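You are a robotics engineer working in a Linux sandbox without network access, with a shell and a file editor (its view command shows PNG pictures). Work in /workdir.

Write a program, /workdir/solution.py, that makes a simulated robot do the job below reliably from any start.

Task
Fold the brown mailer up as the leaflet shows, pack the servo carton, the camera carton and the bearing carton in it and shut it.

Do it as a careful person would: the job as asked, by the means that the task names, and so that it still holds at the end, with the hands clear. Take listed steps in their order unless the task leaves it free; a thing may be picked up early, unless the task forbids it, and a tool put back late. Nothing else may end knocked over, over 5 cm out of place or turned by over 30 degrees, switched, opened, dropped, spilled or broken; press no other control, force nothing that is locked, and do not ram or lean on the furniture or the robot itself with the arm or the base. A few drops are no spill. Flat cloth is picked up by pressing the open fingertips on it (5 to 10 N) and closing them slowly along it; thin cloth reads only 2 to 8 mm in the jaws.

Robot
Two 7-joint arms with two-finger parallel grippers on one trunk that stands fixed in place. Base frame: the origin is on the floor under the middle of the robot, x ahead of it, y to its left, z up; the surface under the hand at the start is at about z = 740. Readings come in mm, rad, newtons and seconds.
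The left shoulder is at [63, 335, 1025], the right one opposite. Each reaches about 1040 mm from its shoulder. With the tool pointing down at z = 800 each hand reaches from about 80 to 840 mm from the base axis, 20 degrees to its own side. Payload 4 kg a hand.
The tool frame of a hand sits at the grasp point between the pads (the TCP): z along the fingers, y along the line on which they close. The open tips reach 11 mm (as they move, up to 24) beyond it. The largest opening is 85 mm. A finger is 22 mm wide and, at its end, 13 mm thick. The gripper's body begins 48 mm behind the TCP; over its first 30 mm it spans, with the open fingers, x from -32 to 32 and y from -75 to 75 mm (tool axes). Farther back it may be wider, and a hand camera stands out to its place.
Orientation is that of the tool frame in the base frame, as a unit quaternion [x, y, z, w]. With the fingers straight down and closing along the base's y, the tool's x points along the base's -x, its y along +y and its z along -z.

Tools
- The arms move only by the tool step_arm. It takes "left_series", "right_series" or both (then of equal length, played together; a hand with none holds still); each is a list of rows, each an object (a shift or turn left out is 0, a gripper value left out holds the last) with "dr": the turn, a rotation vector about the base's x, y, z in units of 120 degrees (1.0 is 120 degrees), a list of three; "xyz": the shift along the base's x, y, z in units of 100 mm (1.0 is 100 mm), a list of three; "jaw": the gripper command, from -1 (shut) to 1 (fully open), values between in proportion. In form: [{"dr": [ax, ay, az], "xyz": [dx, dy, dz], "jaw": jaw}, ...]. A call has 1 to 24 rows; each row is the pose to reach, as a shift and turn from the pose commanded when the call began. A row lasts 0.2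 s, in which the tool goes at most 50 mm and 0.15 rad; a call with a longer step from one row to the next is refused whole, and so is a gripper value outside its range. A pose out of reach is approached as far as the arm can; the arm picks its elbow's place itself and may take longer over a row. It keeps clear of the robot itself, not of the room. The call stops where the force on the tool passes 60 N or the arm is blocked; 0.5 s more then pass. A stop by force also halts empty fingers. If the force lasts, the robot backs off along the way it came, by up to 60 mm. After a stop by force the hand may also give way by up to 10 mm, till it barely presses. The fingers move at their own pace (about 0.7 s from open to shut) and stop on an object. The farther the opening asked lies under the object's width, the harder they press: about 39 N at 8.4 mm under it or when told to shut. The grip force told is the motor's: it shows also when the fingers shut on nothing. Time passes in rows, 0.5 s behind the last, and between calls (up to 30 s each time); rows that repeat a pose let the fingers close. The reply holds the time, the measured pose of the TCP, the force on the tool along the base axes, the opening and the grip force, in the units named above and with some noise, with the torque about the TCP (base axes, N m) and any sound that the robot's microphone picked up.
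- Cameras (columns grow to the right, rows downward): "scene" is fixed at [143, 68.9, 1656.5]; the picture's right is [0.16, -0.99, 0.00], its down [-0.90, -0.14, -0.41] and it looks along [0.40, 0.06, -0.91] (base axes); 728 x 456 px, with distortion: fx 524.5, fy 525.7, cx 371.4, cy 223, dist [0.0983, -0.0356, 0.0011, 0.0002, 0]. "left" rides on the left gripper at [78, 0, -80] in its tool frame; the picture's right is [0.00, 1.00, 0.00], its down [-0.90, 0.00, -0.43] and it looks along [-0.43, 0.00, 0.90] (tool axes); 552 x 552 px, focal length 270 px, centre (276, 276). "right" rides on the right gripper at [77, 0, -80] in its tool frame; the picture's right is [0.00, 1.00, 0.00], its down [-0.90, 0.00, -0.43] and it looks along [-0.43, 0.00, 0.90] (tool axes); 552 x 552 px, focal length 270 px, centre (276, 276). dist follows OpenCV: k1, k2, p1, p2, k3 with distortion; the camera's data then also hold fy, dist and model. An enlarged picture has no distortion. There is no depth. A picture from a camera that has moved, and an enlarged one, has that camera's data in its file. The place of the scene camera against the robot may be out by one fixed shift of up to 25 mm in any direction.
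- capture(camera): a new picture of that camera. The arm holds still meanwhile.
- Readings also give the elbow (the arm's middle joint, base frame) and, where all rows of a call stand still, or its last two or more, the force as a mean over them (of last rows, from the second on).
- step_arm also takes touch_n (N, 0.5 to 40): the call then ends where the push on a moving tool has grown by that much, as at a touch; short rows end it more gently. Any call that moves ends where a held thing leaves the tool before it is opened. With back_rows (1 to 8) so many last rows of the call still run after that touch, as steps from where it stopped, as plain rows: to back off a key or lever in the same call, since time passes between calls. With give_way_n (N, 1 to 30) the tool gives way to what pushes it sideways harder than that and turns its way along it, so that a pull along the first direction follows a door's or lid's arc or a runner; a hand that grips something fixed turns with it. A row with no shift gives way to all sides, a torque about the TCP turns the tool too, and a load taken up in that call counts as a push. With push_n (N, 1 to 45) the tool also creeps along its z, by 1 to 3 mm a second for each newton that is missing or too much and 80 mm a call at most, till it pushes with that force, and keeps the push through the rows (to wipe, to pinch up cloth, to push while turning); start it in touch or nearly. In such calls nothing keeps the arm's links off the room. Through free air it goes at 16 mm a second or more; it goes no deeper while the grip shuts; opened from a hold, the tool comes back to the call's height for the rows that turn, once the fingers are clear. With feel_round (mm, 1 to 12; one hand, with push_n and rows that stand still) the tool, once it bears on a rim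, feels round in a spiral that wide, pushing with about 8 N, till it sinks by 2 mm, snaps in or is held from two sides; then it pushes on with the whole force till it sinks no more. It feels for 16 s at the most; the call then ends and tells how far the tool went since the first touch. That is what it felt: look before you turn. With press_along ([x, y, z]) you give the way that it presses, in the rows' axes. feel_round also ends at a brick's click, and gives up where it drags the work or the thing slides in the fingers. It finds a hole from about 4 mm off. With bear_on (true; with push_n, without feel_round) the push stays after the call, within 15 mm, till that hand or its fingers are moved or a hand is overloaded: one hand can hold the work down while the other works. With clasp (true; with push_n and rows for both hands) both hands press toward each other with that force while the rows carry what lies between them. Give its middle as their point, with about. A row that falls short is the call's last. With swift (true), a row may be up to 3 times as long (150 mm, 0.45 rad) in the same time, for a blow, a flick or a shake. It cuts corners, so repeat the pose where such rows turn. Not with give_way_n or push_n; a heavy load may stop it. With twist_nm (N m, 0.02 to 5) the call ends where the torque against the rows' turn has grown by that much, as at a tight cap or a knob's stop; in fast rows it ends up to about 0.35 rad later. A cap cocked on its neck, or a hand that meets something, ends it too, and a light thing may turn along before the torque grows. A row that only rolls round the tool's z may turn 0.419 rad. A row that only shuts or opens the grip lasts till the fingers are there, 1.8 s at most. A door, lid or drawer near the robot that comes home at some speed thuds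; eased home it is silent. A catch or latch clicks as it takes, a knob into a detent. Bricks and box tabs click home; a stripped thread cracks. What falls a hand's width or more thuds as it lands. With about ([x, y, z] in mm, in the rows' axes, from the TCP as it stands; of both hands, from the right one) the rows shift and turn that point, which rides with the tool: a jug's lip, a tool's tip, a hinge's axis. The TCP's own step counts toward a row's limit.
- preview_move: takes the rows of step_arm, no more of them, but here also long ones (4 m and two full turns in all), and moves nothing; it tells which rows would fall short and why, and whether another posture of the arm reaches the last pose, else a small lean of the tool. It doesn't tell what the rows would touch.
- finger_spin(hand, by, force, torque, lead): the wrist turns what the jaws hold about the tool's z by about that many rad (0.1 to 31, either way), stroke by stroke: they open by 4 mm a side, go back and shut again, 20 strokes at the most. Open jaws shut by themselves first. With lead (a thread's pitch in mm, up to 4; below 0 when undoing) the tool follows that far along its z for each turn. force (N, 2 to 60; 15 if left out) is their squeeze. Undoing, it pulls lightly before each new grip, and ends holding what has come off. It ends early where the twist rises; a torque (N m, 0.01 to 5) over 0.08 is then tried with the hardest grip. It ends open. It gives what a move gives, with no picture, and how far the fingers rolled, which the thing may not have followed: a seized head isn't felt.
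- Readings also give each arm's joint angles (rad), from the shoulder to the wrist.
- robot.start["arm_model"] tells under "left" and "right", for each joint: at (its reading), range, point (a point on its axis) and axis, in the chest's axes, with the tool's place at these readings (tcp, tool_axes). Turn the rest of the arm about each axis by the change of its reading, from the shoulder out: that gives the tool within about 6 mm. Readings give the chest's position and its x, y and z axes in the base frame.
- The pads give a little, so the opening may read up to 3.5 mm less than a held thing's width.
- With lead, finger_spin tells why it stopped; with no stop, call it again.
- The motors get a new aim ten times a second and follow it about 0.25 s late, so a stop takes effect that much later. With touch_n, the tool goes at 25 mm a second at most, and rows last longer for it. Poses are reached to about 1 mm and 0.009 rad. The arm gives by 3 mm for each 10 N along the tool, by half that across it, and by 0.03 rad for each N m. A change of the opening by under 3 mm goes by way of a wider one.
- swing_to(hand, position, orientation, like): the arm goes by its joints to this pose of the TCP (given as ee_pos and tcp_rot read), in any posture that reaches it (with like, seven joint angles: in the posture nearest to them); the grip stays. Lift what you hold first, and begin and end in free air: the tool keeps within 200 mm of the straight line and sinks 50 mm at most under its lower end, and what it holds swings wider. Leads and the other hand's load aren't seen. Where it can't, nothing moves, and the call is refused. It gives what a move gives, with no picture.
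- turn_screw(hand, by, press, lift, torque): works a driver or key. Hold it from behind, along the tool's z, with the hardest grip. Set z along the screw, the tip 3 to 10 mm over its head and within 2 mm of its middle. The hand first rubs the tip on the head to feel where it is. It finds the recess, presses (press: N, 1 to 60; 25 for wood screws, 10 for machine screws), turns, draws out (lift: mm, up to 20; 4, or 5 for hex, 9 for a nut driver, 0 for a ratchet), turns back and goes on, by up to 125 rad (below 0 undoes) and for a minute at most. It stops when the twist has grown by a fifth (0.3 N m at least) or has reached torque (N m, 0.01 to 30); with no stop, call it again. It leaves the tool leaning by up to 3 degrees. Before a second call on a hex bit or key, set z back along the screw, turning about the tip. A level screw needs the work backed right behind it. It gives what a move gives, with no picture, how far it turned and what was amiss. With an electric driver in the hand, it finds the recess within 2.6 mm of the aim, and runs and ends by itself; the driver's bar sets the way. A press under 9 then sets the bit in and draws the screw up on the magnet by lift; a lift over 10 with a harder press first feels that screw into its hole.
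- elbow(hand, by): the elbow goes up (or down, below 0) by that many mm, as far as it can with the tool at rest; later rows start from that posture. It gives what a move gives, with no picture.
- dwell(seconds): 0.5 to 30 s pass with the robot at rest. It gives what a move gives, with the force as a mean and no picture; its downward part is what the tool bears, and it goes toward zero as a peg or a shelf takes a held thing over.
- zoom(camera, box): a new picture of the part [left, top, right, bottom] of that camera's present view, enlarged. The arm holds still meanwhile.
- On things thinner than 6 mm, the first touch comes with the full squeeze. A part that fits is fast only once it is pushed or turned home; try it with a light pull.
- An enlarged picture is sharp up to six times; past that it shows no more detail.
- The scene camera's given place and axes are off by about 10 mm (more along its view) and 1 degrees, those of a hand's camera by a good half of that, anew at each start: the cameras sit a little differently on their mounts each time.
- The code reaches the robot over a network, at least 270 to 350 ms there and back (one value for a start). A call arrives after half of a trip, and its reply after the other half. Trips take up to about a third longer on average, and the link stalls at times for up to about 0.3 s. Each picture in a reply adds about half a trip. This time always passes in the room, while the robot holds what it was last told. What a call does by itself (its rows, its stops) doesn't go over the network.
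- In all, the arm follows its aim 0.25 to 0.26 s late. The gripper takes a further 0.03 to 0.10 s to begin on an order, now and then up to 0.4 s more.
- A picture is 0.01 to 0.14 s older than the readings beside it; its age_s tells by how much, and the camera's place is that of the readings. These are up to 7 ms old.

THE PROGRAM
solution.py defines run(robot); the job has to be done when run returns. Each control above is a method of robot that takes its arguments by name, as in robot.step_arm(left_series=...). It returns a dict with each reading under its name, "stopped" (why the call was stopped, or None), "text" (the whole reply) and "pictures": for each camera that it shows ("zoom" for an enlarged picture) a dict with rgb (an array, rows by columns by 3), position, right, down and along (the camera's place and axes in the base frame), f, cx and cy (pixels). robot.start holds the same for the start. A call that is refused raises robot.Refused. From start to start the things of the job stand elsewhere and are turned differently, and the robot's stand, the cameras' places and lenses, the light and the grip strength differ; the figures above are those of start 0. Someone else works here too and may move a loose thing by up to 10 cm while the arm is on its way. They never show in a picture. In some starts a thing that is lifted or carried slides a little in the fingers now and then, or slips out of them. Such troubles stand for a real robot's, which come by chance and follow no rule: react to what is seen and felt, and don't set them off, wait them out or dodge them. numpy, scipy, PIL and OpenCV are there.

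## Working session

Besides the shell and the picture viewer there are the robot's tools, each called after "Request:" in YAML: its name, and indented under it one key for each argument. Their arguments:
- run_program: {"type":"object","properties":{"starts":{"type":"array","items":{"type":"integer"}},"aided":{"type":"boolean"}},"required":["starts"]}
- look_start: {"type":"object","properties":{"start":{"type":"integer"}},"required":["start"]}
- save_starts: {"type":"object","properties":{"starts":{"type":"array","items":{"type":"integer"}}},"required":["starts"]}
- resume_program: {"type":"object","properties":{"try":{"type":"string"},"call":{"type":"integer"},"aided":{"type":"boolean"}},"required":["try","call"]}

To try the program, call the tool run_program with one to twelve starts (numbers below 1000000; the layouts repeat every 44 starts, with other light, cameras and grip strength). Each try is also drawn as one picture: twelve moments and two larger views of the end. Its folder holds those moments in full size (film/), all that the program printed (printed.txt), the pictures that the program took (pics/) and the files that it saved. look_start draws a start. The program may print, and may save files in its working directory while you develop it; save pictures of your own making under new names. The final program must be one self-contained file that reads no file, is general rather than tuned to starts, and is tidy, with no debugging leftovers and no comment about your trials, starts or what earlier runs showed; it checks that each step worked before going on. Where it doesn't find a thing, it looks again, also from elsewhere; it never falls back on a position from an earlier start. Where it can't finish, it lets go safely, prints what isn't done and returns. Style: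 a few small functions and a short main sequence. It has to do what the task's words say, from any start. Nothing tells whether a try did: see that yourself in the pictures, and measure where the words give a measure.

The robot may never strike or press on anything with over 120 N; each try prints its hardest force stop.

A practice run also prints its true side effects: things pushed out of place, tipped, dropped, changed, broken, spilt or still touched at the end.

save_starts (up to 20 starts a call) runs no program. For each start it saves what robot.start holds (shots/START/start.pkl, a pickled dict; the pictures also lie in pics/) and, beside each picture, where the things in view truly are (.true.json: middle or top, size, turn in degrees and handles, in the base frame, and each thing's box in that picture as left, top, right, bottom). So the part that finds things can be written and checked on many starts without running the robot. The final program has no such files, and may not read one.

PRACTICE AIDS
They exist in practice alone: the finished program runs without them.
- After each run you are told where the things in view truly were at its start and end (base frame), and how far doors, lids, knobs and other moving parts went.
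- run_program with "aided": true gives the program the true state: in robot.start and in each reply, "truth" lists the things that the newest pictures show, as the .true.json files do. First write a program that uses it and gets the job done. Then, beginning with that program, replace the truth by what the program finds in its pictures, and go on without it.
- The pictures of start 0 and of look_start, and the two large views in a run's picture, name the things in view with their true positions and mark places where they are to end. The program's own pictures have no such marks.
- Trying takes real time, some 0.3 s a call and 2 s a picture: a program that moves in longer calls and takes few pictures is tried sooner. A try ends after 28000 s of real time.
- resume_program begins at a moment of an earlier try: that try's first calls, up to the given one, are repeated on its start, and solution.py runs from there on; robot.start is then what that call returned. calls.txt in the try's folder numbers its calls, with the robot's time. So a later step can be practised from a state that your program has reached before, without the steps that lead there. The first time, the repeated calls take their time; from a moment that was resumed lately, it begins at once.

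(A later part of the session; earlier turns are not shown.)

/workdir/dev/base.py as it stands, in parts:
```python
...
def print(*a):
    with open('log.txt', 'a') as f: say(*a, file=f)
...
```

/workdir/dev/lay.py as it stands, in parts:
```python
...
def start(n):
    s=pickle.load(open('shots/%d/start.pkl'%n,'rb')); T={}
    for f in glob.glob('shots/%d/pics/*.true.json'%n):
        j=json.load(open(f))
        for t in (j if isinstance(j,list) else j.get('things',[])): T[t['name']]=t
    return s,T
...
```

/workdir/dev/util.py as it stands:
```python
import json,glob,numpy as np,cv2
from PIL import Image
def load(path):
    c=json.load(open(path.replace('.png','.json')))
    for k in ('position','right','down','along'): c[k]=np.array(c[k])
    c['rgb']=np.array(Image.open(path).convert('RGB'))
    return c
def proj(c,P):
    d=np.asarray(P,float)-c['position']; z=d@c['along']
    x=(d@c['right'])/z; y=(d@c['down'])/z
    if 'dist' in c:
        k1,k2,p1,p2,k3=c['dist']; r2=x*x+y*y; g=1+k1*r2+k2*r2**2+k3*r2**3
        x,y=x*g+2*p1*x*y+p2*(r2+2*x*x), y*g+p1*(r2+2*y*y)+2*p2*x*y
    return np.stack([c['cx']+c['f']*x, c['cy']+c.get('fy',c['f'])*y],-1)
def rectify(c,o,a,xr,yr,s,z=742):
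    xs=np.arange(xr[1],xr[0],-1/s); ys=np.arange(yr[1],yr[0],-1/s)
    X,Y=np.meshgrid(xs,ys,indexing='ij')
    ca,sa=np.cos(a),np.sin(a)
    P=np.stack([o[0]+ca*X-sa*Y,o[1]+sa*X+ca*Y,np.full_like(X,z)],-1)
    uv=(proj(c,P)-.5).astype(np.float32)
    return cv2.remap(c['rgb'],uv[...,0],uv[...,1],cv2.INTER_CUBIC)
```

```bash
cd /workdir; cat dev/v4.py; echo -----; cat dev/v1.py; echo ----; cat dev/lay.py; echo ----; cat dev/t_survey.py; ls runs | tail -20; nproc; free -g
```

```text
from v1 import *
exec(''.join(open(f).read() for f in sorted(glob.glob('dev/src/[cd]_*.py'))))
def show_plan(table,cart,m,ways,moves,k=1):
    im=np.zeros(MAP.shape,np.uint8)+np.uint8(table.mat)[...,None]*np.uint8([60,90,130]); im=cv2.resize(im,None,fx=k,fy=k,interpolation=0)
    pl=lambda P,c:cv2.polylines(im,[np.int32(cells(P)*k)],True,c)
    blank=np.array([(x,y,0) for x,y in BLANK_CORNERS[:9]+BLANK_CORNERS[:8:-1]])
    for sp in ways[0][::3]: pl(place(blank,sp),(120,110,80))
    pl(place(blank,ways[0][0]),(255,200,100)); pl(place(blank,ways[0][-1]),(0,255,0)); pl(place(grid((-53,53),(-214,214),[0])[[0,1,3,2]],ways[1][-1]),(255,255,255))
    for nm,c in cart.items():
        pl(place(carton_corners(nm)[[0,2,6,4]],c.spot),(255,0,255))
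        if nm in moves: pl(place(carton_corners(nm)[[0,2,6,4]],moves[nm]),(255,0,0))
    return im[::-1,::-1].copy()
if __name__=='__main__':
  ims=[]
  for d in sorted(glob.glob('runs/051*')):
    n=int(d.split('start')[1]); T=start(n)[1]; M=T['brown mailer']
    cams={k:Camera() for k in ('left','right','scene')}
    views=[View(p,cams[k]) for k,p in pickle.load(open(d+'/survey.pkl','rb'))]
    m=Mailer(*M['centre'][:2],wrap(M['yaw']+90)); fit(views,m,list(cams.values())); learn_casts(views,m); t=time.time()
    mat,front=mat_seen(views,m); hull=patches([MAP[mat][cv2.convexHull(np.float32(MAP[mat][:,:2]),returnPoints=False)[:,0]]])
    cart={nm:find_carton(views[3:6],m,nm,hull) for nm in CARTONS}
    print(n,front,[round(float(c.cast),2) for c in cams.values()],*[None if c is None else np.r_[c.spot[:2]-T[nm+' carton']['centre'][:2],wrap(c.spot[2]-T[nm+' carton']['yaw'],90 if nm=='camera' else 180)].round(1) for nm,c in cart.items()],'%.1f s'%(time.time()-t),T.get('leaflet',{}).get('centre'),T.get('leaflet',{}).get('size'))
    cart={k:c for k,c in cart.items() if c}
    table=Table(mat,front,cart.values()); p2=place_for_sides(table); p1=place_for_back(table,p2); ways=[way_between(table,m.spot,p1),way_between(table,p1,p2)]
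    moves=parking(table,cart,np.vstack(ways)); print('   ',p1,p2,'%.1f s'%(time.time()-t))
    ims.append(show_plan(table,cart,m,ways,moves,2))
  Image.fromarray(np.vstack([np.hstack(ims[:3]),np.hstack(ims[3:])])).save('dev/s.png')
-----
import sys,time,pickle,glob,os
sys.path.insert(0,'dev'); from lay import start
exec(''.join(open(f).read() for f in sorted(glob.glob('dev/src/[ab]_*.py'))))
from PIL import Image
np.set_printoptions(precision=2,suppress=True,linewidth=200)
def draw(v,m,reach=4):
    im=np.array(v.picture['rgb']).copy(); k=v.kind
    im[k==0]=im[k==0]//3
    f,way,seen,noise,n=match_edges(v,m,reach); px=v.project(place(m.rim(),m.spot))
    for p in px[::1]:
        if abs(p).max()<2000: cv2.circle(im,(int(round(p[0])),int(round(p[1]))),0,(255,255,255),-1)
    for p in px[f]: cv2.circle(im,(int(round(p[0])),int(round(p[1]))),1,(0,255,0),-1)
    return im
if __name__=='__main__':
  ims=[]
  for d in sorted(glob.glob('runs/051*')):
    n=int(d.split('start')[1]); T=start(n)[1]['brown mailer']
    cams={k:Camera() for k in ('left','right','scene')}; t=time.time()
    views=[View(p,cams[k]) for k,p in pickle.load(open(d+'/survey.pkl','rb'))]
    m=Mailer(0,0,0); m.spot=search(views[:6:2],m,grid(np.arange(240,640,12),np.arange(-60,380,12),np.arange(-180,180,6))); c=m.spot.copy(); t1=time.time()
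    q=fit(views,m,list(cams.values()))
    print(n,'true',T['centre'][:2],wrap(T['yaw']+90),'coarse',c,'fit',m.spot,np.array(q),'%.1f %.1f s'%(t1-t,time.time()-t1))
    print('   ',*[c.error for c in cams.values()])
    print('    single',*[(lambda mm:(fit([v],mm),mm.spot-m.spot)[1].round(1))(Mailer(*m.spot+(3,-3,1))) for v in views])
    if n in (6,23): ims+= [cv2.resize(draw(v,m),(400,400),interpolation=cv2.INTER_AREA) for v in (views[0],views[2],views[3],views[5])]
  Image.fromarray(np.vstack([np.hstack(ims[:4]),np.hstack(ims[4:])])).save('dev/s.png')
----
import pickle,sys,json,glob,numpy as np,cv2
sys.path.insert(0,'dev')
from util import proj
from PIL import Image,ImageDraw
def start(n):
    s=pickle.load(open('shots/%d/start.pkl'%n,'rb')); T={}
    for f in glob.glob('shots/%d/pics/*.true.json'%n):
        j=json.load(open(f))
        for t in (j if isinstance(j,list) else j.get('things',[])): T[t['name']]=t
    return s,T
if __name__=='__main__':
    a,b=int(sys.argv[1]),int(sys.argv[2]); k=4
    xs=np.arange(900,140,-k); ys=np.arange(700,-420,-k); X,Y=np.meshgrid(xs,ys,indexing='ij'); P=np.stack([X,Y,X*0+740],-1)
    W=Image.new('RGB',(len(ys)*6,len(xs)*((b-a+5)//6)))
    for i,n in enumerate(range(a,b)):
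        s,T=start(n); c=s['pictures']['scene']
        uv=proj(c,P).astype(np.float32); im=Image.fromarray(cv2.remap(c['rgb'],uv[...,0],uv[...,1],cv2.INTER_LINEAR))
        d=ImageDraw.Draw(im); d.text((2,2),str(n),fill=(255,255,0))
        for nm in ('servo','camera','bearing'):
            t=T.get(nm+' carton')
            if t: u,v=(700-t['centre'][1])/k,(900-t['centre'][0])/k; d.ellipse([u-3,v-3,u+3,v+3],outline=(255,0,0))
        u,v=(700-140)/k,(900-465)/k; d.rectangle([u-240/k,v-110/k,u+240/k,v+110/k],outline=(0,255,0))
        W.paste(im,((i%6)*len(ys),(i//6)*len(xs)))
    W.save('dev/s.png')
----
import pickle
def run(robot):
    rig=Rig(robot); pics=[]
    home=lambda h: pose(360,130+h.side*290,280,0,0,180,85)
    for h in (rig.left,rig.right): h.swing(home(h)); print(np.round(h.reading('joint angles'),2))
    for h in (rig.left,rig.right):
        s=h.side
        for q in (home(h),pose(400,130,280,0,0,180,85),pose(400,130,130,0,0,180,85),pose(420,130+s*150,140,0,s*25,180,85),pose(400,130-s*60,200,0,0,-90*s,85),pose(520,130+s*150,220,0,0,0,85),pose(500,130-s*30,150,0,0,0,85),pose(400,130,280,0,0,180,85)):
            h.move(q,rest=1); pics.append((h.name,rig.view(h.name).picture)); print((h.measured()-q).round(1).tolist()[:6] if abs(wrap(h.measured()-q)).max()>4 else '',end='')
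        pics.append((h.name,rig.view(h.name).picture))
        h.move(home(h))
    pickle.dump(pics,open('survey.pkl','wb'))
039_start21
040_start21
041_start21
042_start21
043_start21
044_start21
045_start21
046_start21
047_start21
048_start21
049_start21
050_start21
051_start0
051_start11
051_start23
051_start37
051_start4
051_start6
052_start23
052_start4
2
               total        used        free      shared  buff/cache   available
Mem:               3           0           3           0           0           3
Swap:              0           0           0
```

View /workdir/start0/pics/000_scene.png

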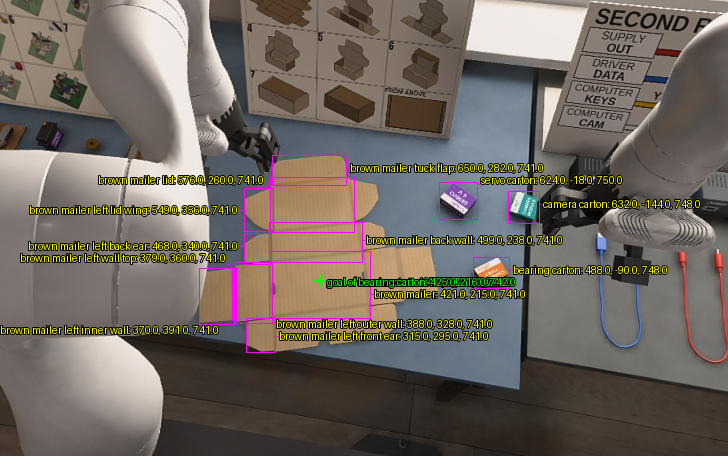

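View /workdir/dev/leaf.png

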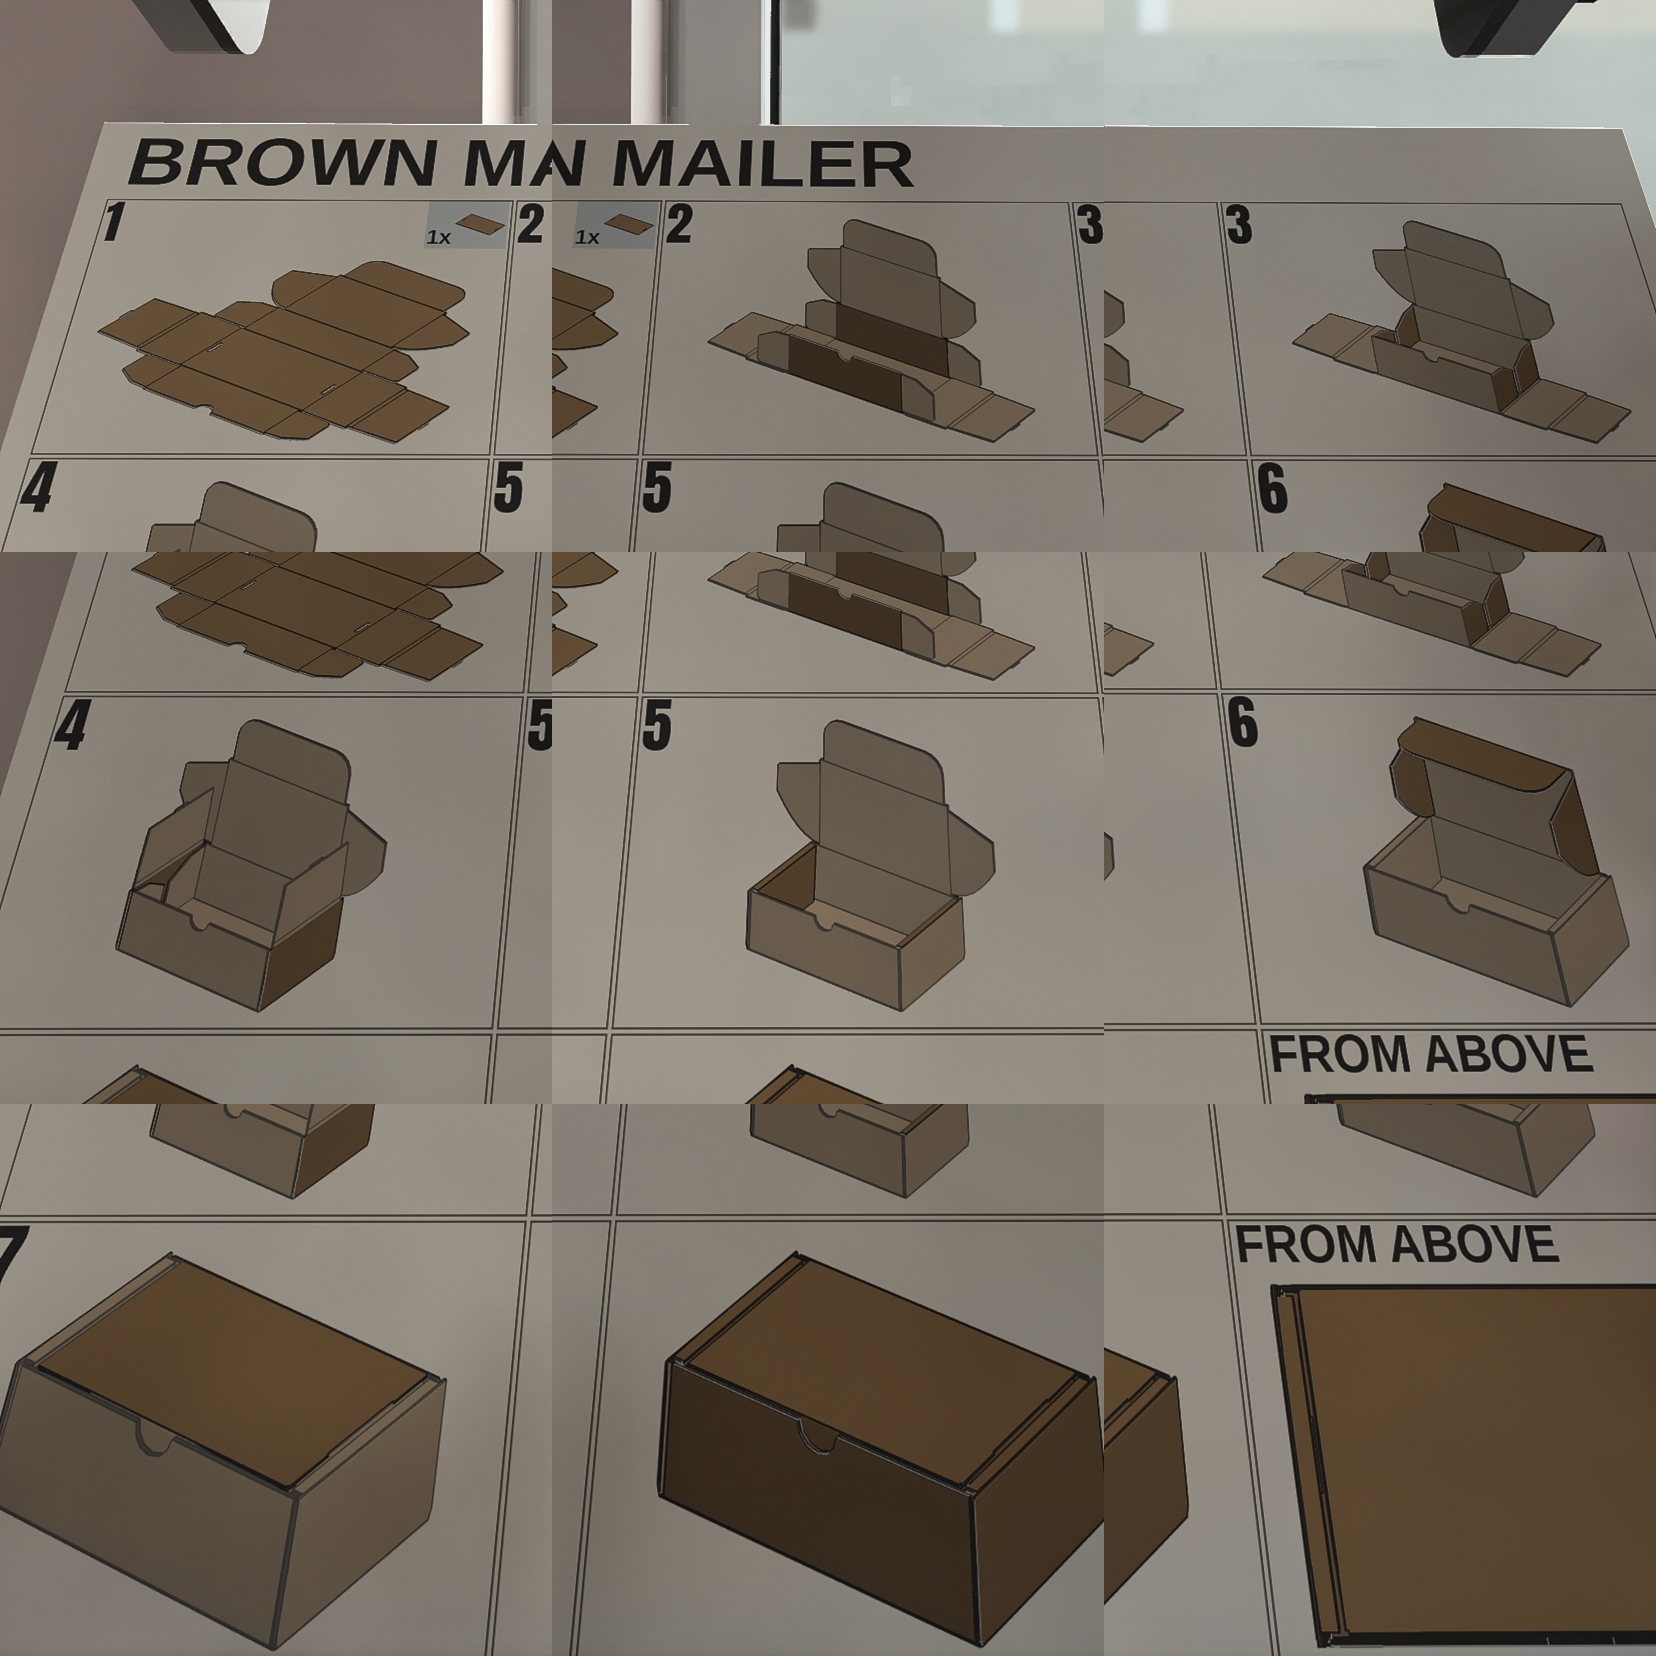

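```bash
cd /workdir; ls runs/050_start21 runs/044_start21; cat runs/050_start21/log.txt | cut -c1-150 | head -90; cat runs/050_start21/printed.txt | head
```

```text
runs/044_start21:
calls.txt
film
film.png
log.txt
pics
printed.txt
solution.py

runs/050_start21:
calls.txt
film
film.png
log.txt
pics
printed.txt
solution.py
#2 FOLDED | LFE 89 LIW 96 LOW 90 LWT 83 RFE 89 RLW 8 ROW 90 RWT 90 | box 466 146 741 13 t0
[('servo carton', [56.0, 42.0, 21.0]), ('camera carton', [46.0, 46.0, 16.0]), ('bearing carton', [50.0, 36.0, 16.0])]
grip 45.9
#6 down |  | box 465 155 741 15 t0 [ 17.6 -18.8   7.6] F [ 0.2  0.6 -1.1]
#8 up |  | box 465 152 741 15 t0 [ 18.3 -16.6  36.2] F [ 0.4  0.1 -0.1]
camera [  16.7  -19.   750.  -182. ] 0
#10 pushed |  | box 465 152 741 15 t0 [18.6 -9.5  8.9] F [0.1 0.3 0.1]
camera [  18.2  -44.2  750.  -180. ] 0
grip 35.9
#17 down |  | box 465 152 741 15 t0 [-7.7 16.2 11.2] F [ 0.2 -1.1  3.9]
#19 up |  | box 465 152 741 15 t0 [-9.6 15.7 35.6] F [ 0.5 -0.3  0.3]
bearing [ -7.   16.4 750.    0. ] 0
#21 pushed |  | box 465 152 741 15 t0 [-19.4  19.6   9.2] F [ 0.3 -0.9  0. ]
bearing [ -6.4  49.4 750.   -5. ] 0
grip 41.9
#28 down |  | box 465 152 741 15 t0 [ 4.1  4.9 20.2] F [ 0.4  0.  -0.9]
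#30 up |  | box 465 152 741 15 t0 [ 3.8  5.1 36.1] F [0.  0.7 0.5]
servo [  4.5   5.  753.    0. ] 0
camera [  18.2  -44.2  750.  -180. ] 0
bearing [ -6.4  49.4 750.   -5. ] 0
servo [  4.5   5.  753.    0. ] 0
#33 PACKED | LBE 89 LFE 89 LIW 96 LOW 90 LWT 83 RLW 8 ROW 90 RWT 90 | box 465 152 741 15 t0
#39 ridge | BW 84 FW 87 L 2 LLW 1 RLW 5 TF 0 | box 465 152 741 15 t0 [  3.9 -91.8  60.8] F [-4.  -2.8 16.1]
#43 push 45 | BW 84 FW 87 L 16 LLW 0 RLW -12 TF 32 | box 467 153 741 16 t0 [ 38.8   7.5 189.1] F [ 0.9 -0.1  1.5]
#44 push 90 | BW 84 FW 86 L 18 LLW 0 RLW -14 TF 72 | box 467 153 741 16 t0 [ 40.7   7.8 163.1] F [ 0.9 -1.6  2.5]
#45 push 112 | BW 84 FW 86 L 17 LLW 0 RLW -12 TF 101 | box 467 153 741 16 t0 [ 40.5   7.5 149.2] F [ 0.7 -1.1  4.8]
#46 rest | BW 84 FW 86 L 6 LLW 0 RLW -2 TF 52 | box 467 153 741 16 t0 [ 52.9   8.  240.5] F [0.3 1.1 0.3]
#50 push 45 | LLW 50 RLW -3 | box 467 154 741 16 t0 [ 42.1 111.3 105.8] F [-0.1  0.9 -0.2]
#51 push 90 | LLW 89 RLW -2 | box 467 154 741 16 t0 [ 43.1  84.7 105.2] F [-1.   0.6  0.6]
#52 push 171 | L 5 LLW 170 RLW -2 TF 52 | box 467 154 741 16 t0 [ 53.1  45.8 105.4] F [-1.2  0.6 -0.7]
#53 rest | BW 85 FW 86 L 4 LLW 90 RLW -2 | box 467 154 741 16 t0 [ 52.4 162.6 106. ] F [-0.6 -0.7  0.1]
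#64 ridge | BW 85 FW 86 L 4 LLW 90 RLW -2 TF 52 | box 467 154 741 16 t0 [-13.4  92.1  60.4] F [-2.6 -0.3 16.8]
#68 push 45 | LLW 90 RLW 31 | box 467 154 741 16 t0 [  43.2 -111.6  105.2] F [ 1.2 -1.2 -0.2]
#69 push 90 | LLW 90 RLW 87 | box 467 154 742 16 t0 [ 44.5 -85.1 105.1] F [ 1.6 -0.6 -0.9]
#70 push 171 | L 1 LLW 90 RLW 168 TF 52 | box 468 154 741 16 t0 [ 53.  -46.7 105.6] F [-0.5 -0.1 -0.3]
#71 rest | FW 86 L 4 LLW 90 RLW 90 | box 468 154 741 16 t0 [  51.2 -163.   105.7] F [-1.7  0.7  0.1]
#71 READY | FW 86 L 4 LBE 90 LFE 90 LIW 96 LLW 90 LOW 90 LWT 83 RBE 89 RLW 90 RWT 88 | box 468 154 741 16 t0
#72 behind | BW 87 FW 86 L 4 LLW 90 RLW 90 TF 52 | box 468 154 741 16 t0 [ 94.  -15.9 149.4] F [-0.3 -0.3  0. ]
#73 shoved | FW 86 L 52 LLW 90 RLW 90 TF 52 | box 468 153 741 16 t0 [-22.6 -14.3 123.1] F [-0.7 -1.2  2.5]
#74 fork | FW 86 L 47 LLW 90 RLW 90 TF 54 | box 468 153 741 16 t0 [-31.2 -14.2 123.7] F [0.1 0.1 0.7]
#75 tucked | FW 86 L 44 LLW 90 RLW 90 TF 116 | box 468 153 741 16 t0 [-12.1 -14.6 108.2] F [-1.8 -1.   2.1]
#76 in 33 | FW 86 L 53 LLW 90 RLW 90 TF 118 | box 468 154 741 16 t0 [-18.6 -15.4  94.8] F [-0.3  0.8  0.8]
#77 in 23 | FW 86 L 63 LLW 90 RLW 90 TF 118 | box 468 154 741 16 t0 [-23.4 -15.5  81.3] F [-1.8 -1.4  2.6]
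#78 open | FW 86 L 65 LLW 90 RLW 90 TF 102 | box 468 154 741 16 t0 [-38.1 -15.5  88.9] F [2.6 0.3 2.5]
#79 down | FW 86 L 91 LLW 90 TF 88 | box 468 153 741 16 t0 [-43.5 -14.   61.1] F [ 0.  -0.6  4.8]
#81 rel | FW 86 L 91 LLW 90 RLW 90 TF 88 | box 468 153 741 16 t0 [-43.7 -13.8  99.2] F [-0.4 -0.1  0.3]
#83 firm | FW 91 L 93 LLW 90 TF 87 | box 469 154 741 16 t0 [-63.8 -30.5  49.4] F [-4.3 -2.3  1.9]
#84 firm | FW 91 L 93 LLW 90 TF 87 | box 469 154 741 16 t0 [-84.3 -30.3 109.5] F [ 0.6 -0.9  0.4]
#90 end | LFE 90 LIW 96 LOW 90 LWT 83 RFE 90 RIW 92 RLW 90 ROW 90 RWT 87 | box 469 154 741 16 t0
```

```bash
cd /workdir; grep -h -E "STOP|SHORT|HEARD" runs/04[0-9]*/log.txt runs/03*/log.txt 2>/dev/null | cut -c1-200 | sed -E 's/[0-9]+/N/g' | cut -c1-110 | sort | uniq -c | sort -rn | head -20
python3 - <<'E'
import sys; sys.path.insert(0,'dev')
from lay import start
import numpy as np
np.set_printoptions(precision=0,suppress=True,linewidth=200)
s,T=start(0)
print([j['range'] for j in (s['arm_model']['left']['joints'] if isinstance(s['arm_model']['left'],dict) and 'joints' in s['arm_model']['left'] else [])] or s['arm_model']['left'])
for n in range(44):
    s,T=start(n); M=T['brown mailer']
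    print(n,np.array(M['centre']),round((M['yaw']+270)%360-180),*[np.array(T[k+' carton']['centre'][:2]) if k+' carton' in T else None for k in ('camera','bearing','servo')], [ (np.array(t['centre'][:2]),round(t['yaw'])) for k,t in T.items() if k=='leaflet'])
print(list(T))
E
```

```text
      2 SHORT right [N.N N.N N.    N.    N.  N.    N. ] [-N.N  -N.N   N.N   N.N   N.   -N.    N. ]
      2 HEARD N heard: click
      1 STOP right stopped in row N (left hand): the force on the tool passed its limit at N N (the readings [N.N N.N 
      1 SHORT right [N.N N.N N.N   N.    N.  N.   N.N] [-N.N  -N.N   N.N  -N.N  -N.   -N.N   N. ]
      1 SHORT right [N.N N.N N.N   N.    N.  N.   N.N] [-N.N  -N.    N.N  -N.N   N.N  -N.N   N. ]
      1 SHORT right [N.N N.N N.N   N.    N.  N.    N. ] [-N.N -N.N N.N  N.N -N.N  N.N  N. ]
      1 SHORT right [N.N N.N N.    N.    N.  N.   N. ] [-N.N  -N.N   N.N   N.N  -N.N  -N.    N. ]
      1 SHORT right [N.N N.N N.    N.    N.  N.    N. ] [-N.N  -N.    N.N   N.N  -N.N  -N.N   N. ]
{'at': [0.56776, 0.4585, 0.87912, 1.58877, -0.36495, 1.26624, -2.77123], 'range': [[-3.05433, 3.05433], [-2.19911, 2.19911], [-3.05433, 3.05433], [0.03491, 2.53073], [-3.05433, 3.05433], [-2.04204, 2.04204], [-3.05433, 3.05433]], 'point': [[60.0, 330.0, -128.4], [62.9, 334.5, 0.0], [144.8, 289.8, 188.6], [224.9, 234.0, 375.1], [411.8, 300.3, 310.7], [506.1, 336.7, 279.1], [506.4, 336.7, 111.7]], 'axis': [[0.0, 0.0, -1.0], [0.5377, 0.8431, 0.0], [0.3732, -0.238, 0.8967], [-0.2392, 0.9092, 0.3409], [0.8895, 0.346, -0.2985], [-0.3624, 0.932, 0.0004], [0.0013, 0.0009, -1.0]], 'slides': [False, False, False, False, False, False, False], 'tcp': [506.6, 336.9, -30.4], 'tool_axes': [[-1.0, -0.0004, -0.0013], [-0.0004, 1.0, 0.0009], [0.0013, 0.0009, -1.0]]}
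0 [421. 215. 741.] 16 [ 632. -144.] [488. -90.] [624. -18.] []
1 [362.  41. 741.] 30 [ 364. -217.] [ 640. -253.] [ 616. -171.] [(array([800.,  31.]), -87)]
2 [415. 163. 741.] -18 [384. -97.] [513. -91.] [ 644. -120.] []
3 [441. 123. 741.] -10 [ 531. -108.] [ 656. -165.] [ 483. -199.] []
4 [341. 227. 741.] -30 [481. -74.] [609. -19.] [385. -72.] [(array([747., 261.]), -94)]
5 [410. 283. 741.] -17 [710.  -7.] [563.  28.] [442. -26.] []
6 [476. 219. 741.] -1 [507. -50.] [627.  29.] [699. -88.] []
7 [385. 180. 741.] 28 [582. -48.] [587.  45.] [ 485. -115.] []
8 [328. 199. 741.] -23 [506. -87.] [594.  -4.] [623. -79.] [(array([740., 181.]), -91)]
9 [345. 175. 741.] -37 [ 535. -111.] [606. -52.] [452. -59.] [(array([744., 233.]), -88)]
10 [310. 168. 741.] 2 [411. -66.] [492. -67.] [544.  12.] []
11 [430.  94. 741.] -177 [ 359. -189.] [ 459. -183.] [ 550. -186.] []
12 [393.  94. 741.] -1 [632. -47.] [ 492. -105.] [287. -80.] [(array([757., 253.]), -91)]
13 [377. 102. 741.] -6 [ 420. -191.] [ 536. -194.] [ 315. -152.] [(array([793., 161.]), -85)]
14 [423. 299. 741.] -19 [483. -92.] [542. -15.] [405. -16.] []
15 [545. 145. 741.] 66 [618. -88.] [ 673. -157.] [ 550. -118.] []
16 [404.  81. 741.] -13 [ 460. -168.] [ 558. -230.] [ 379. -197.] []
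17 [463. 261. 741.] 7 [499. -35.] [393.  57.] [377. -72.] []
18 [473. 155. 741.] -1 [ 455. -183.] [ 551. -212.] [605. -86.] []
19 [354.  90. 741.] -10 [445. -92.] [ 601. -111.] [ 397. -186.] []
20 [353. 103. 741.] 34 [569.  -3.] [298. -78.] [520. -96.] [(array([735., 215.]), -94)]
21 [456. 126. 741.] -2 [ 593. -195.] [ 414. -190.] [ 515. -161.] []
22 [537. 191. 741.] -48 [ 741. -168.] [ 658. -143.] [ 454. -123.] []
23 [438.  60. 741.] 5 [ 341. -119.] [ 658. -139.] [554. -95.] []
24 [450. 177. 741.] 61 [518. -21.] [596.  -4.] [425. -64.] [(array([799., 230.]), -99)]
25 [302. 108. 741.] 5 [649. -53.] [ 369. -140.] [496. -80.] [(array([744., 237.]), -88)]
26 [368. 125. 741.] -3 [ 378. -174.] [ 570. -103.] [448. -94.] []
27 [356. 193. 741.] -19 [ 595. -126.] [ 688. -102.] [527. -50.] []
28 [341. 150. 741.] 8 [543. -81.] [ 596. -161.] [ 405. -146.] [(array([766., 135.]), -93)]
29 [532. 154. 741.] -78 [ 621. -231.] [ 714. -181.] [ 631. -133.] []
30 [389. 200. 741.] -12 [517. -84.] [394. -68.] [575.  24.] [(array([791., 182.]), -91)]
31 [417.  10. 741.] -16 [ 726. -155.] [ 595. -205.] [ 465. -177.] []
32 [447. 180. 741.] 0 [ 509. -145.] [554. -27.] [475. -77.] []
33 [380. 164. 741.] 37 [274. -95.] [418. -82.] [588.  31.] [(array([762., 244.]), -93)]
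34 [436.  99. 741.] -26 [ 385. -193.] [ 516. -205.] [ 475. -104.] []
35 [512.  99. 741.] 45 [ 615. -122.] [ 510. -118.] [ 505. -205.] []
36 [418.  80. 741.] 10 [ 412. -178.] [588. -89.] [ 605. -169.] []
37 [304. 188. 741.] -16 [503. -65.] [659. -49.] [375. -76.] []
38 [447.  71. 741.] 16 [ 765. -127.] [591. -87.] [ 470. -198.] []
39 [408. 141. 741.] -63 [ 620. -114.] [ 502. -204.] [ 351. -115.] []
40 [414.  84. 741.] 19 [666. -98.] [ 603. -172.] [ 384. -111.] []
41 [518. 130. 741.] 13 [ 410. -104.] [ 728. -119.] [ 605. -131.] []
42 [404. 188. 741.] -59 [ 495. -200.] [624. -99.] [348. -33.] []
43 [438. 196. 741.] 13 [697. 122.] [671.  11.] [563. -21.] []
['brown mailer', 'servo carton', 'brown mailer inside', 'camera carton', 'bearing carton', 'brown mailer left back ear', 'brown mailer left inner wall', 'brown mailer left wall top', 'brown mailer left lid wing', 'brown mailer right inner wall', 'brown mailer left outer wall', 'brown mailer right wall top', 'blue plug', 'blue lead', 'pin cap']
```

```bash
cd /workdir; cat runs/044_start21/log.txt | cut -c1-130 | grep -v -E "pre |down|z [0-9]|roll (60|90|135)" | head -70
```

```text
#12 lift | FW 54 | box 464 125 741 0 t0 [-98.1 -25.9  49.4] F [-6.  -1.5  4.3]
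#13 holder | FW 24 | box 464 125 741 0 t0 [28.7 19.3  1.3] F [ 2.2  1.  23.7]
#18 hold | FW 24 | box 462 125 741 0 t0 [  1.1 180.9   1.2] F [-2.9  1.1 20.6]
#20 138 | FW 131 LFE 0 RFE 0 | box 468 125 741 2 t0 [-36.  -43.7  33.3] F [-0.9  0.9  2.6]
#22 152 | FW 143 LFE -10 RFE -10 | box 468 125 741 2 t0 [-29.7 -43.6  26.5] F [-2.  -0.2  6.1]
#24 rel | FW 85 LFE -1 RFE -1 | box 468 125 741 2 t0 [-91.9 -41.4 104.3] F [0.2 0.2 0.3]
#30 pinch | FW 90 | box 467 125 741 2 t0 [-51.8 -35.2  42.3] F [-0.1 -0.1  0.1]
#31 carried | FW 90 | box 413 152 741 0 t0 [-51.1 -36.5  42.2] F [ 0.8 -0.9  1.7]
#36 hold | FW 85 | box 413 152 741 0 t0 [ 5.2 -9.9  1.1] F [-3.3 -4.3 18.6]
#44 lift | FW 85 TF 61 | box 409 153 741 1 t0 [250.3   5.6  45.1] F [3.3 0.9 0.8]
#45 holder | FW 85 TF 28 | box 409 153 741 1 t0 [ 7.6 -9.7  1.1] F [-4.9 -3.2 23.3]
#52 hold |  | box 409 153 741 1 t0 [   1.8 -190.3    6. ] F [-3.7 -2.6 21.6]
#56 pinch | BW -0 L 0 LBE 0 RBE 0 TF 89 | box 408 153 741 1 t0 [212.  -21.   30.8] F [0.  0.8 3. ]
#59 arc | FW 85 L 14 RBE -6 TF -38 | box 410 154 741 1 t0 [-98.9 -22.2 109.1] F [-0.9  0.   2.3]
#62 rel | BW 82 FW 85 L 4 RBE -1 TF 0 | box 411 154 741 1 t0 [ 60.  -21.5 233.4] F [0.6 0.7 0.2]
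#69 pinch | FW 90 | box 410 154 741 1 t0 [-51.9 -34.7  42.7] F [ 0.1 -0.1  1.3]
#70 carried | FW 90 | box 465 145 741 12 t0 [-51.5 -34.7  42.5] F [-0.6  0.2  3.1]
#75 hold | BW 78 FW 85 L 3 | box 465 145 741 12 t0 [ -2.7 -14.    2. ] F [-4.  -5.6 18.1]
#79 ear | BW 74 FW 85 LBE 147 | box 466 146 741 12 t0 [29.4 66.4 17.3] F [-0.5  0.5  0.2]
#80 rel | BW 74 FW 85 LBE 87 | box 466 146 741 12 t0 [ 24.2 129.7  16.7] F [-0.2 -0.5  0.1]
#85 ear | BW 74 FW 77 L 3 LFE 152 | box 466 147 741 12 t0 [-30.3  64.9  16.4] F [0.2 0.7 0.3]
#86 rel | BW 74 FW 77 L 3 LFE 90 | box 466 147 741 12 t0 [-25.1 127.   15.8] F [-0.2  0.3  0.2]
#94 hold | BW 74 FW 77 L 3 LBE 87 LFE 90 | box 466 146 741 12 t0 [-2.3 16.2  2.2] F [-3.7  2.8 19.3]
#98 ear | BW 74 FW 77 RBE 149 | box 466 146 741 12 t0 [ 30.3 -66.1  16.7] F [-0.3 -0.7  0.3]
#99 rel | BW 74 FW 77 RBE 88 | box 466 146 741 12 t0 [  26.2 -128.8   17.2] F [-0.5 -0.9  1. ]
#104 ear | BW 74 FW 78 L 3 RFE 149 | box 467 145 741 12 t0 [-29.3 -65.3  17.9] F [ 0.7 -0.3  0.4]
#105 rel | BW 74 FW 78 L 3 RFE 88 | box 467 145 741 12 t0 [ -24.7 -128.5   18.4] F [-0.7 -0.1  0.2]
#108 front | BW 74 FW 92 L 3 | box 467 145 741 12 t0 [-62.4 -72.6  39.2] F [-2.4 -0.7  1.2]
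#109 behind | BW 74 FW 86 L 3 | box 467 145 741 12 t0 [ 126.2 -111.8  109.5] F [ 0.6  0.1 -0.4]
#110 back | BW 89 FW 86 L 2 | box 467 145 741 12 t0 [  53.8 -113.   109.4] F [ 2.7 -0.2 -0.7]
#111 rel | BW 83 FW 86 L 2 | box 467 145 741 12 t0 [  98.9 -190.9  109.8] F [-0.4 -0.2  0. ]
#116 lift | BW 83 FW 86 L 2 LBE 87 LFE 90 RBE 88 RFE 88 RIW 54 RWT 12 | box 467 145 741 12 t0 [ -24.4 -187.1   50.5] F [-0.9 -1.5 
#117 lifted | BW 83 FW 86 RBE 88 RFE 88 RIW 25 RWT 0 | box 467 145 741 12 t0 [ -24.7 -235.9   33.7] F [0.3 0.8 0.3]
#120 pinch | BW 83 FW 86 RBE 88 RFE 88 RIW 70 ROW 7 RWT 13 | box 467 145 741 12 t0 [ -10.3 -152.4   33.3] F [-0.6 -0.9  0.6]
#121 up | BW 83 FW 86 RBE 89 RFE 89 RIW 4 ROW 89 RWT -3 | box 468 145 743 12 t1 [-10.3 -87.9  93.7] F [-0.2 -0.8 -8.9]
#123 rel | BW 82 FW 86 RBE 88 RFE 88 RIW 25 RWT 1 | box 468 145 741 12 t0 [ -10.3 -118.8  140.8] F [ 0.  -0.4 -0.4]
#130 hold | BW 82 FW 86 L 2 LBE 87 LFE 90 RBE 88 RFE 88 RIW 25 RLW 3 ROW 42 | box 467 145 741 12 t0 [ -2.1 -16.2   2.2] F [-4.2 -6
#135 lift | BW 82 FW 86 L 2 LFE 90 LIW 56 LWT 10 RBE 88 RFE 88 ROW 42 | box 468 146 741 12 t0 [-25.4 188.5  53. ] F [-2.4  2.5  4.
#136 lifted | BW 82 FW 86 LFE 90 LIW 25 LWT 0 | box 468 146 741 12 t0 [-25.5 235.1  33.4] F [-0.1  0.9 -0.3]
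#139 pinch | BW 82 FW 86 LBE 87 LFE 90 LIW 71 LOW 6 LWT 13 | box 468 146 741 12 t0 [ -9.5 152.5  33.6] F [-0.1  1.1  0.4]
#140 up | BW 82 FW 86 LBE 89 LFE 90 LIW 4 LOW 89 LWT -3 | box 468 147 742 13 t1 [-7.9 87.8 93.8] F [ 1.1  1.3 -9.3]
#142 rel | BW 82 FW 86 LBE 87 LFE 90 LIW 25 | box 468 147 741 12 t0 [ -9.4 119.4 141.3] F [-0.3  0.4  0. ]
#144 push | BW 82 FW 86 LBE 87 LFE 90 LIW 32 LOW 76 LWT 3 | box 468 147 741 12 t0 [-7.4 96.9 93.9] F [-0.1  0.2 -0.4]
#149 roll 180 | BW 82 FW 86 LBE 90 LFE 90 LIW 124 LOW 90 LWT 53 | box 468 148 741 13 t0 [-6.3 83.3 25.9] F [-0.5 -2.2 -2.3]
#150 squeeze | BW 82 FW 86 LBE 90 LFE 90 LIW 124 LOW 90 LWT 56 | box 469 148 741 12 t0 [-8.7 84.1 25.8] F [ 0.7 -1.1 -2.7]
#151 tilt | BW 82 FW 86 LBE 90 LFE 90 LIW 124 LOW 90 LWT 49 | box 469 148 741 12 t0 [32.9 82.2 23.2] F [-0.   1.3  2.7]
#156 sq | BW 82 FW 86 LBE 90 LFE 90 LIW 108 LOW 90 LWT 72 | box 469 148 741 12 t0 [32.5 84.6 12.6] F [-1.8 -0.2 18.1]
HEARD 157 heard: click
#157 op | BW 83 FW 86 LBE 91 LFE 91 LIW 96 LOW 90 LWT 83 | box 469 148 741 12 t0 [32.9 82.1 11.2] F [-2.3  2.9 17.3]
#158 wait | BW 83 FW 86 LBE 91 LFE 91 LIW 95 LOW 90 LWT 84 | box 469 148 741 12 t0 [33.  82.  11.2] F [-2.1  2.9 17.3]
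#159 rel | BW 83 FW 86 LBE 89 LFE 89 LIW 96 LOW 90 LWT 84 | box 469 148 741 12 t0 [-7.7 73.5 91. ] F [-0.9  1.   0.6]
#166 hold | BW 83 FW 86 L 2 LBE 89 LFE 89 LIW 96 LOW 90 LWT 84 RBE 88 RFE 88 RIW 25 | box 468 147 741 12 t0 [-2.3 15.2  2.3] F [-3
#168 push | BW 83 FW 86 RIW 33 ROW 75 RWT 3 | box 468 147 741 12 t0 [ -7.8 -97.9  95.4] F [-0.5  0.3  0.7]
#172 roll 180 | BW 83 FW 86 RBE 90 RFE 90 RIW 126 ROW 90 RWT 49 | box 469 146 741 12 t0 [ -8.7 -82.7  28.6] F [ 0.2 -0.8  3.6]
#173 squeeze | BW 83 FW 86 RBE 90 RFE 90 RIW 124 ROW 90 RWT 56 | box 469 146 741 12 t0 [ -8.6 -83.9  28. ] F [ 0.4 -0.7  3.1]
#174 tilt | BW 83 FW 86 RBE 90 RFE 90 RIW 125 ROW 90 RWT 50 | box 469 146 741 12 t0 [ 32.9 -82.6  22.2] F [-0.1  2.   0.5]
#180 sq | BW 83 FW 86 RBE 90 RFE 90 RIW 109 ROW 90 RWT 72 | box 469 146 741 12 t0 [ 33.4 -84.2  13. ] F [-4.  -0.4 21.1]
HEARD 181 heard: click
#181 op | BW 83 FW 86 RBE 91 RFE 90 RIW 90 ROW 90 RWT 89 | box 469 146 741 12 t0 [ 33.6 -82.1  11.6] F [-3.1 -2.6 19. ]
#182 wait | BW 83 FW 86 RBE 91 RFE 90 RIW 90 ROW 90 RWT 89 | box 469 146 741 12 t0 [ 33.7 -81.8  11.7] F [-3.  -2.5 18.5]
#183 rel | BW 84 FW 86 RIW 92 ROW 90 RWT 88 | box 469 146 741 12 t0 [ -7.8 -73.3  90.5] F [ 0.  -0.1 -0.2]
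#188 FOLDED | LFE 89 LIW 96 LOW 90 LWT 84 RFE 89 RLW 3 ROW 90 RWT 88 | box 469 146 741 12 t0
#193 ridge | BW 84 FW 86 L 2 LLW 0 RLW 3 | box 469 147 741 12 t0 [-14.7 -92.3  60.3] F [-3.6 -2.4 16.4]
#196 fork | BW 84 FW 86 L 6 LLW 0 RLW 3 TF 1 | box 469 147 741 12 t0 [ 56.9  19.2 190.2] F [ 0.2 -0.3  0. ]
#197 guard | BW 90 FW 86 L 13 LLW 0 RLW 0 TF 12 | box 469 147 741 12 t0 [ 16.8  19.5 154.9] F [ 0.3 -0.5  0.5]
#199 free | BW 90 FW 86 L 4 LLW 0 RLW 1 TF 5 | box 469 147 741 13 t0 [ 87.9  17.8 231.9] F [ 0.3 -0.4 -0.7]
#200 push 70 | BW 91 FW 86 L 14 LLW 0 RLW -4 TF 17 | box 469 147 741 13 t0 [ 50.1  18.6 174.7] F [ 0.7 -0.1  1.7]
#201 push 135 | FW 86 L 20 LLW 0 RLW -16 TF 25 | box 470 147 741 13 t0 [ 48.   19.  136.3] F [0.9 0.1 1.9]
#202 push 180 | BW 91 FW 86 L 16 LLW 0 RLW -8 TF 5 | box 469 148 741 13 t0 [ 60.9  17.5 124.9] F [ 1.3 -0.4  0. ]
#204 shut 0.2 | BW 91 FW 86 L 14 LLW 0 RLW -5 TF 5 | box 470 148 741 13 t0 [ 59.8  17.8 125.2] F [0.7 0.6 0.1]
```

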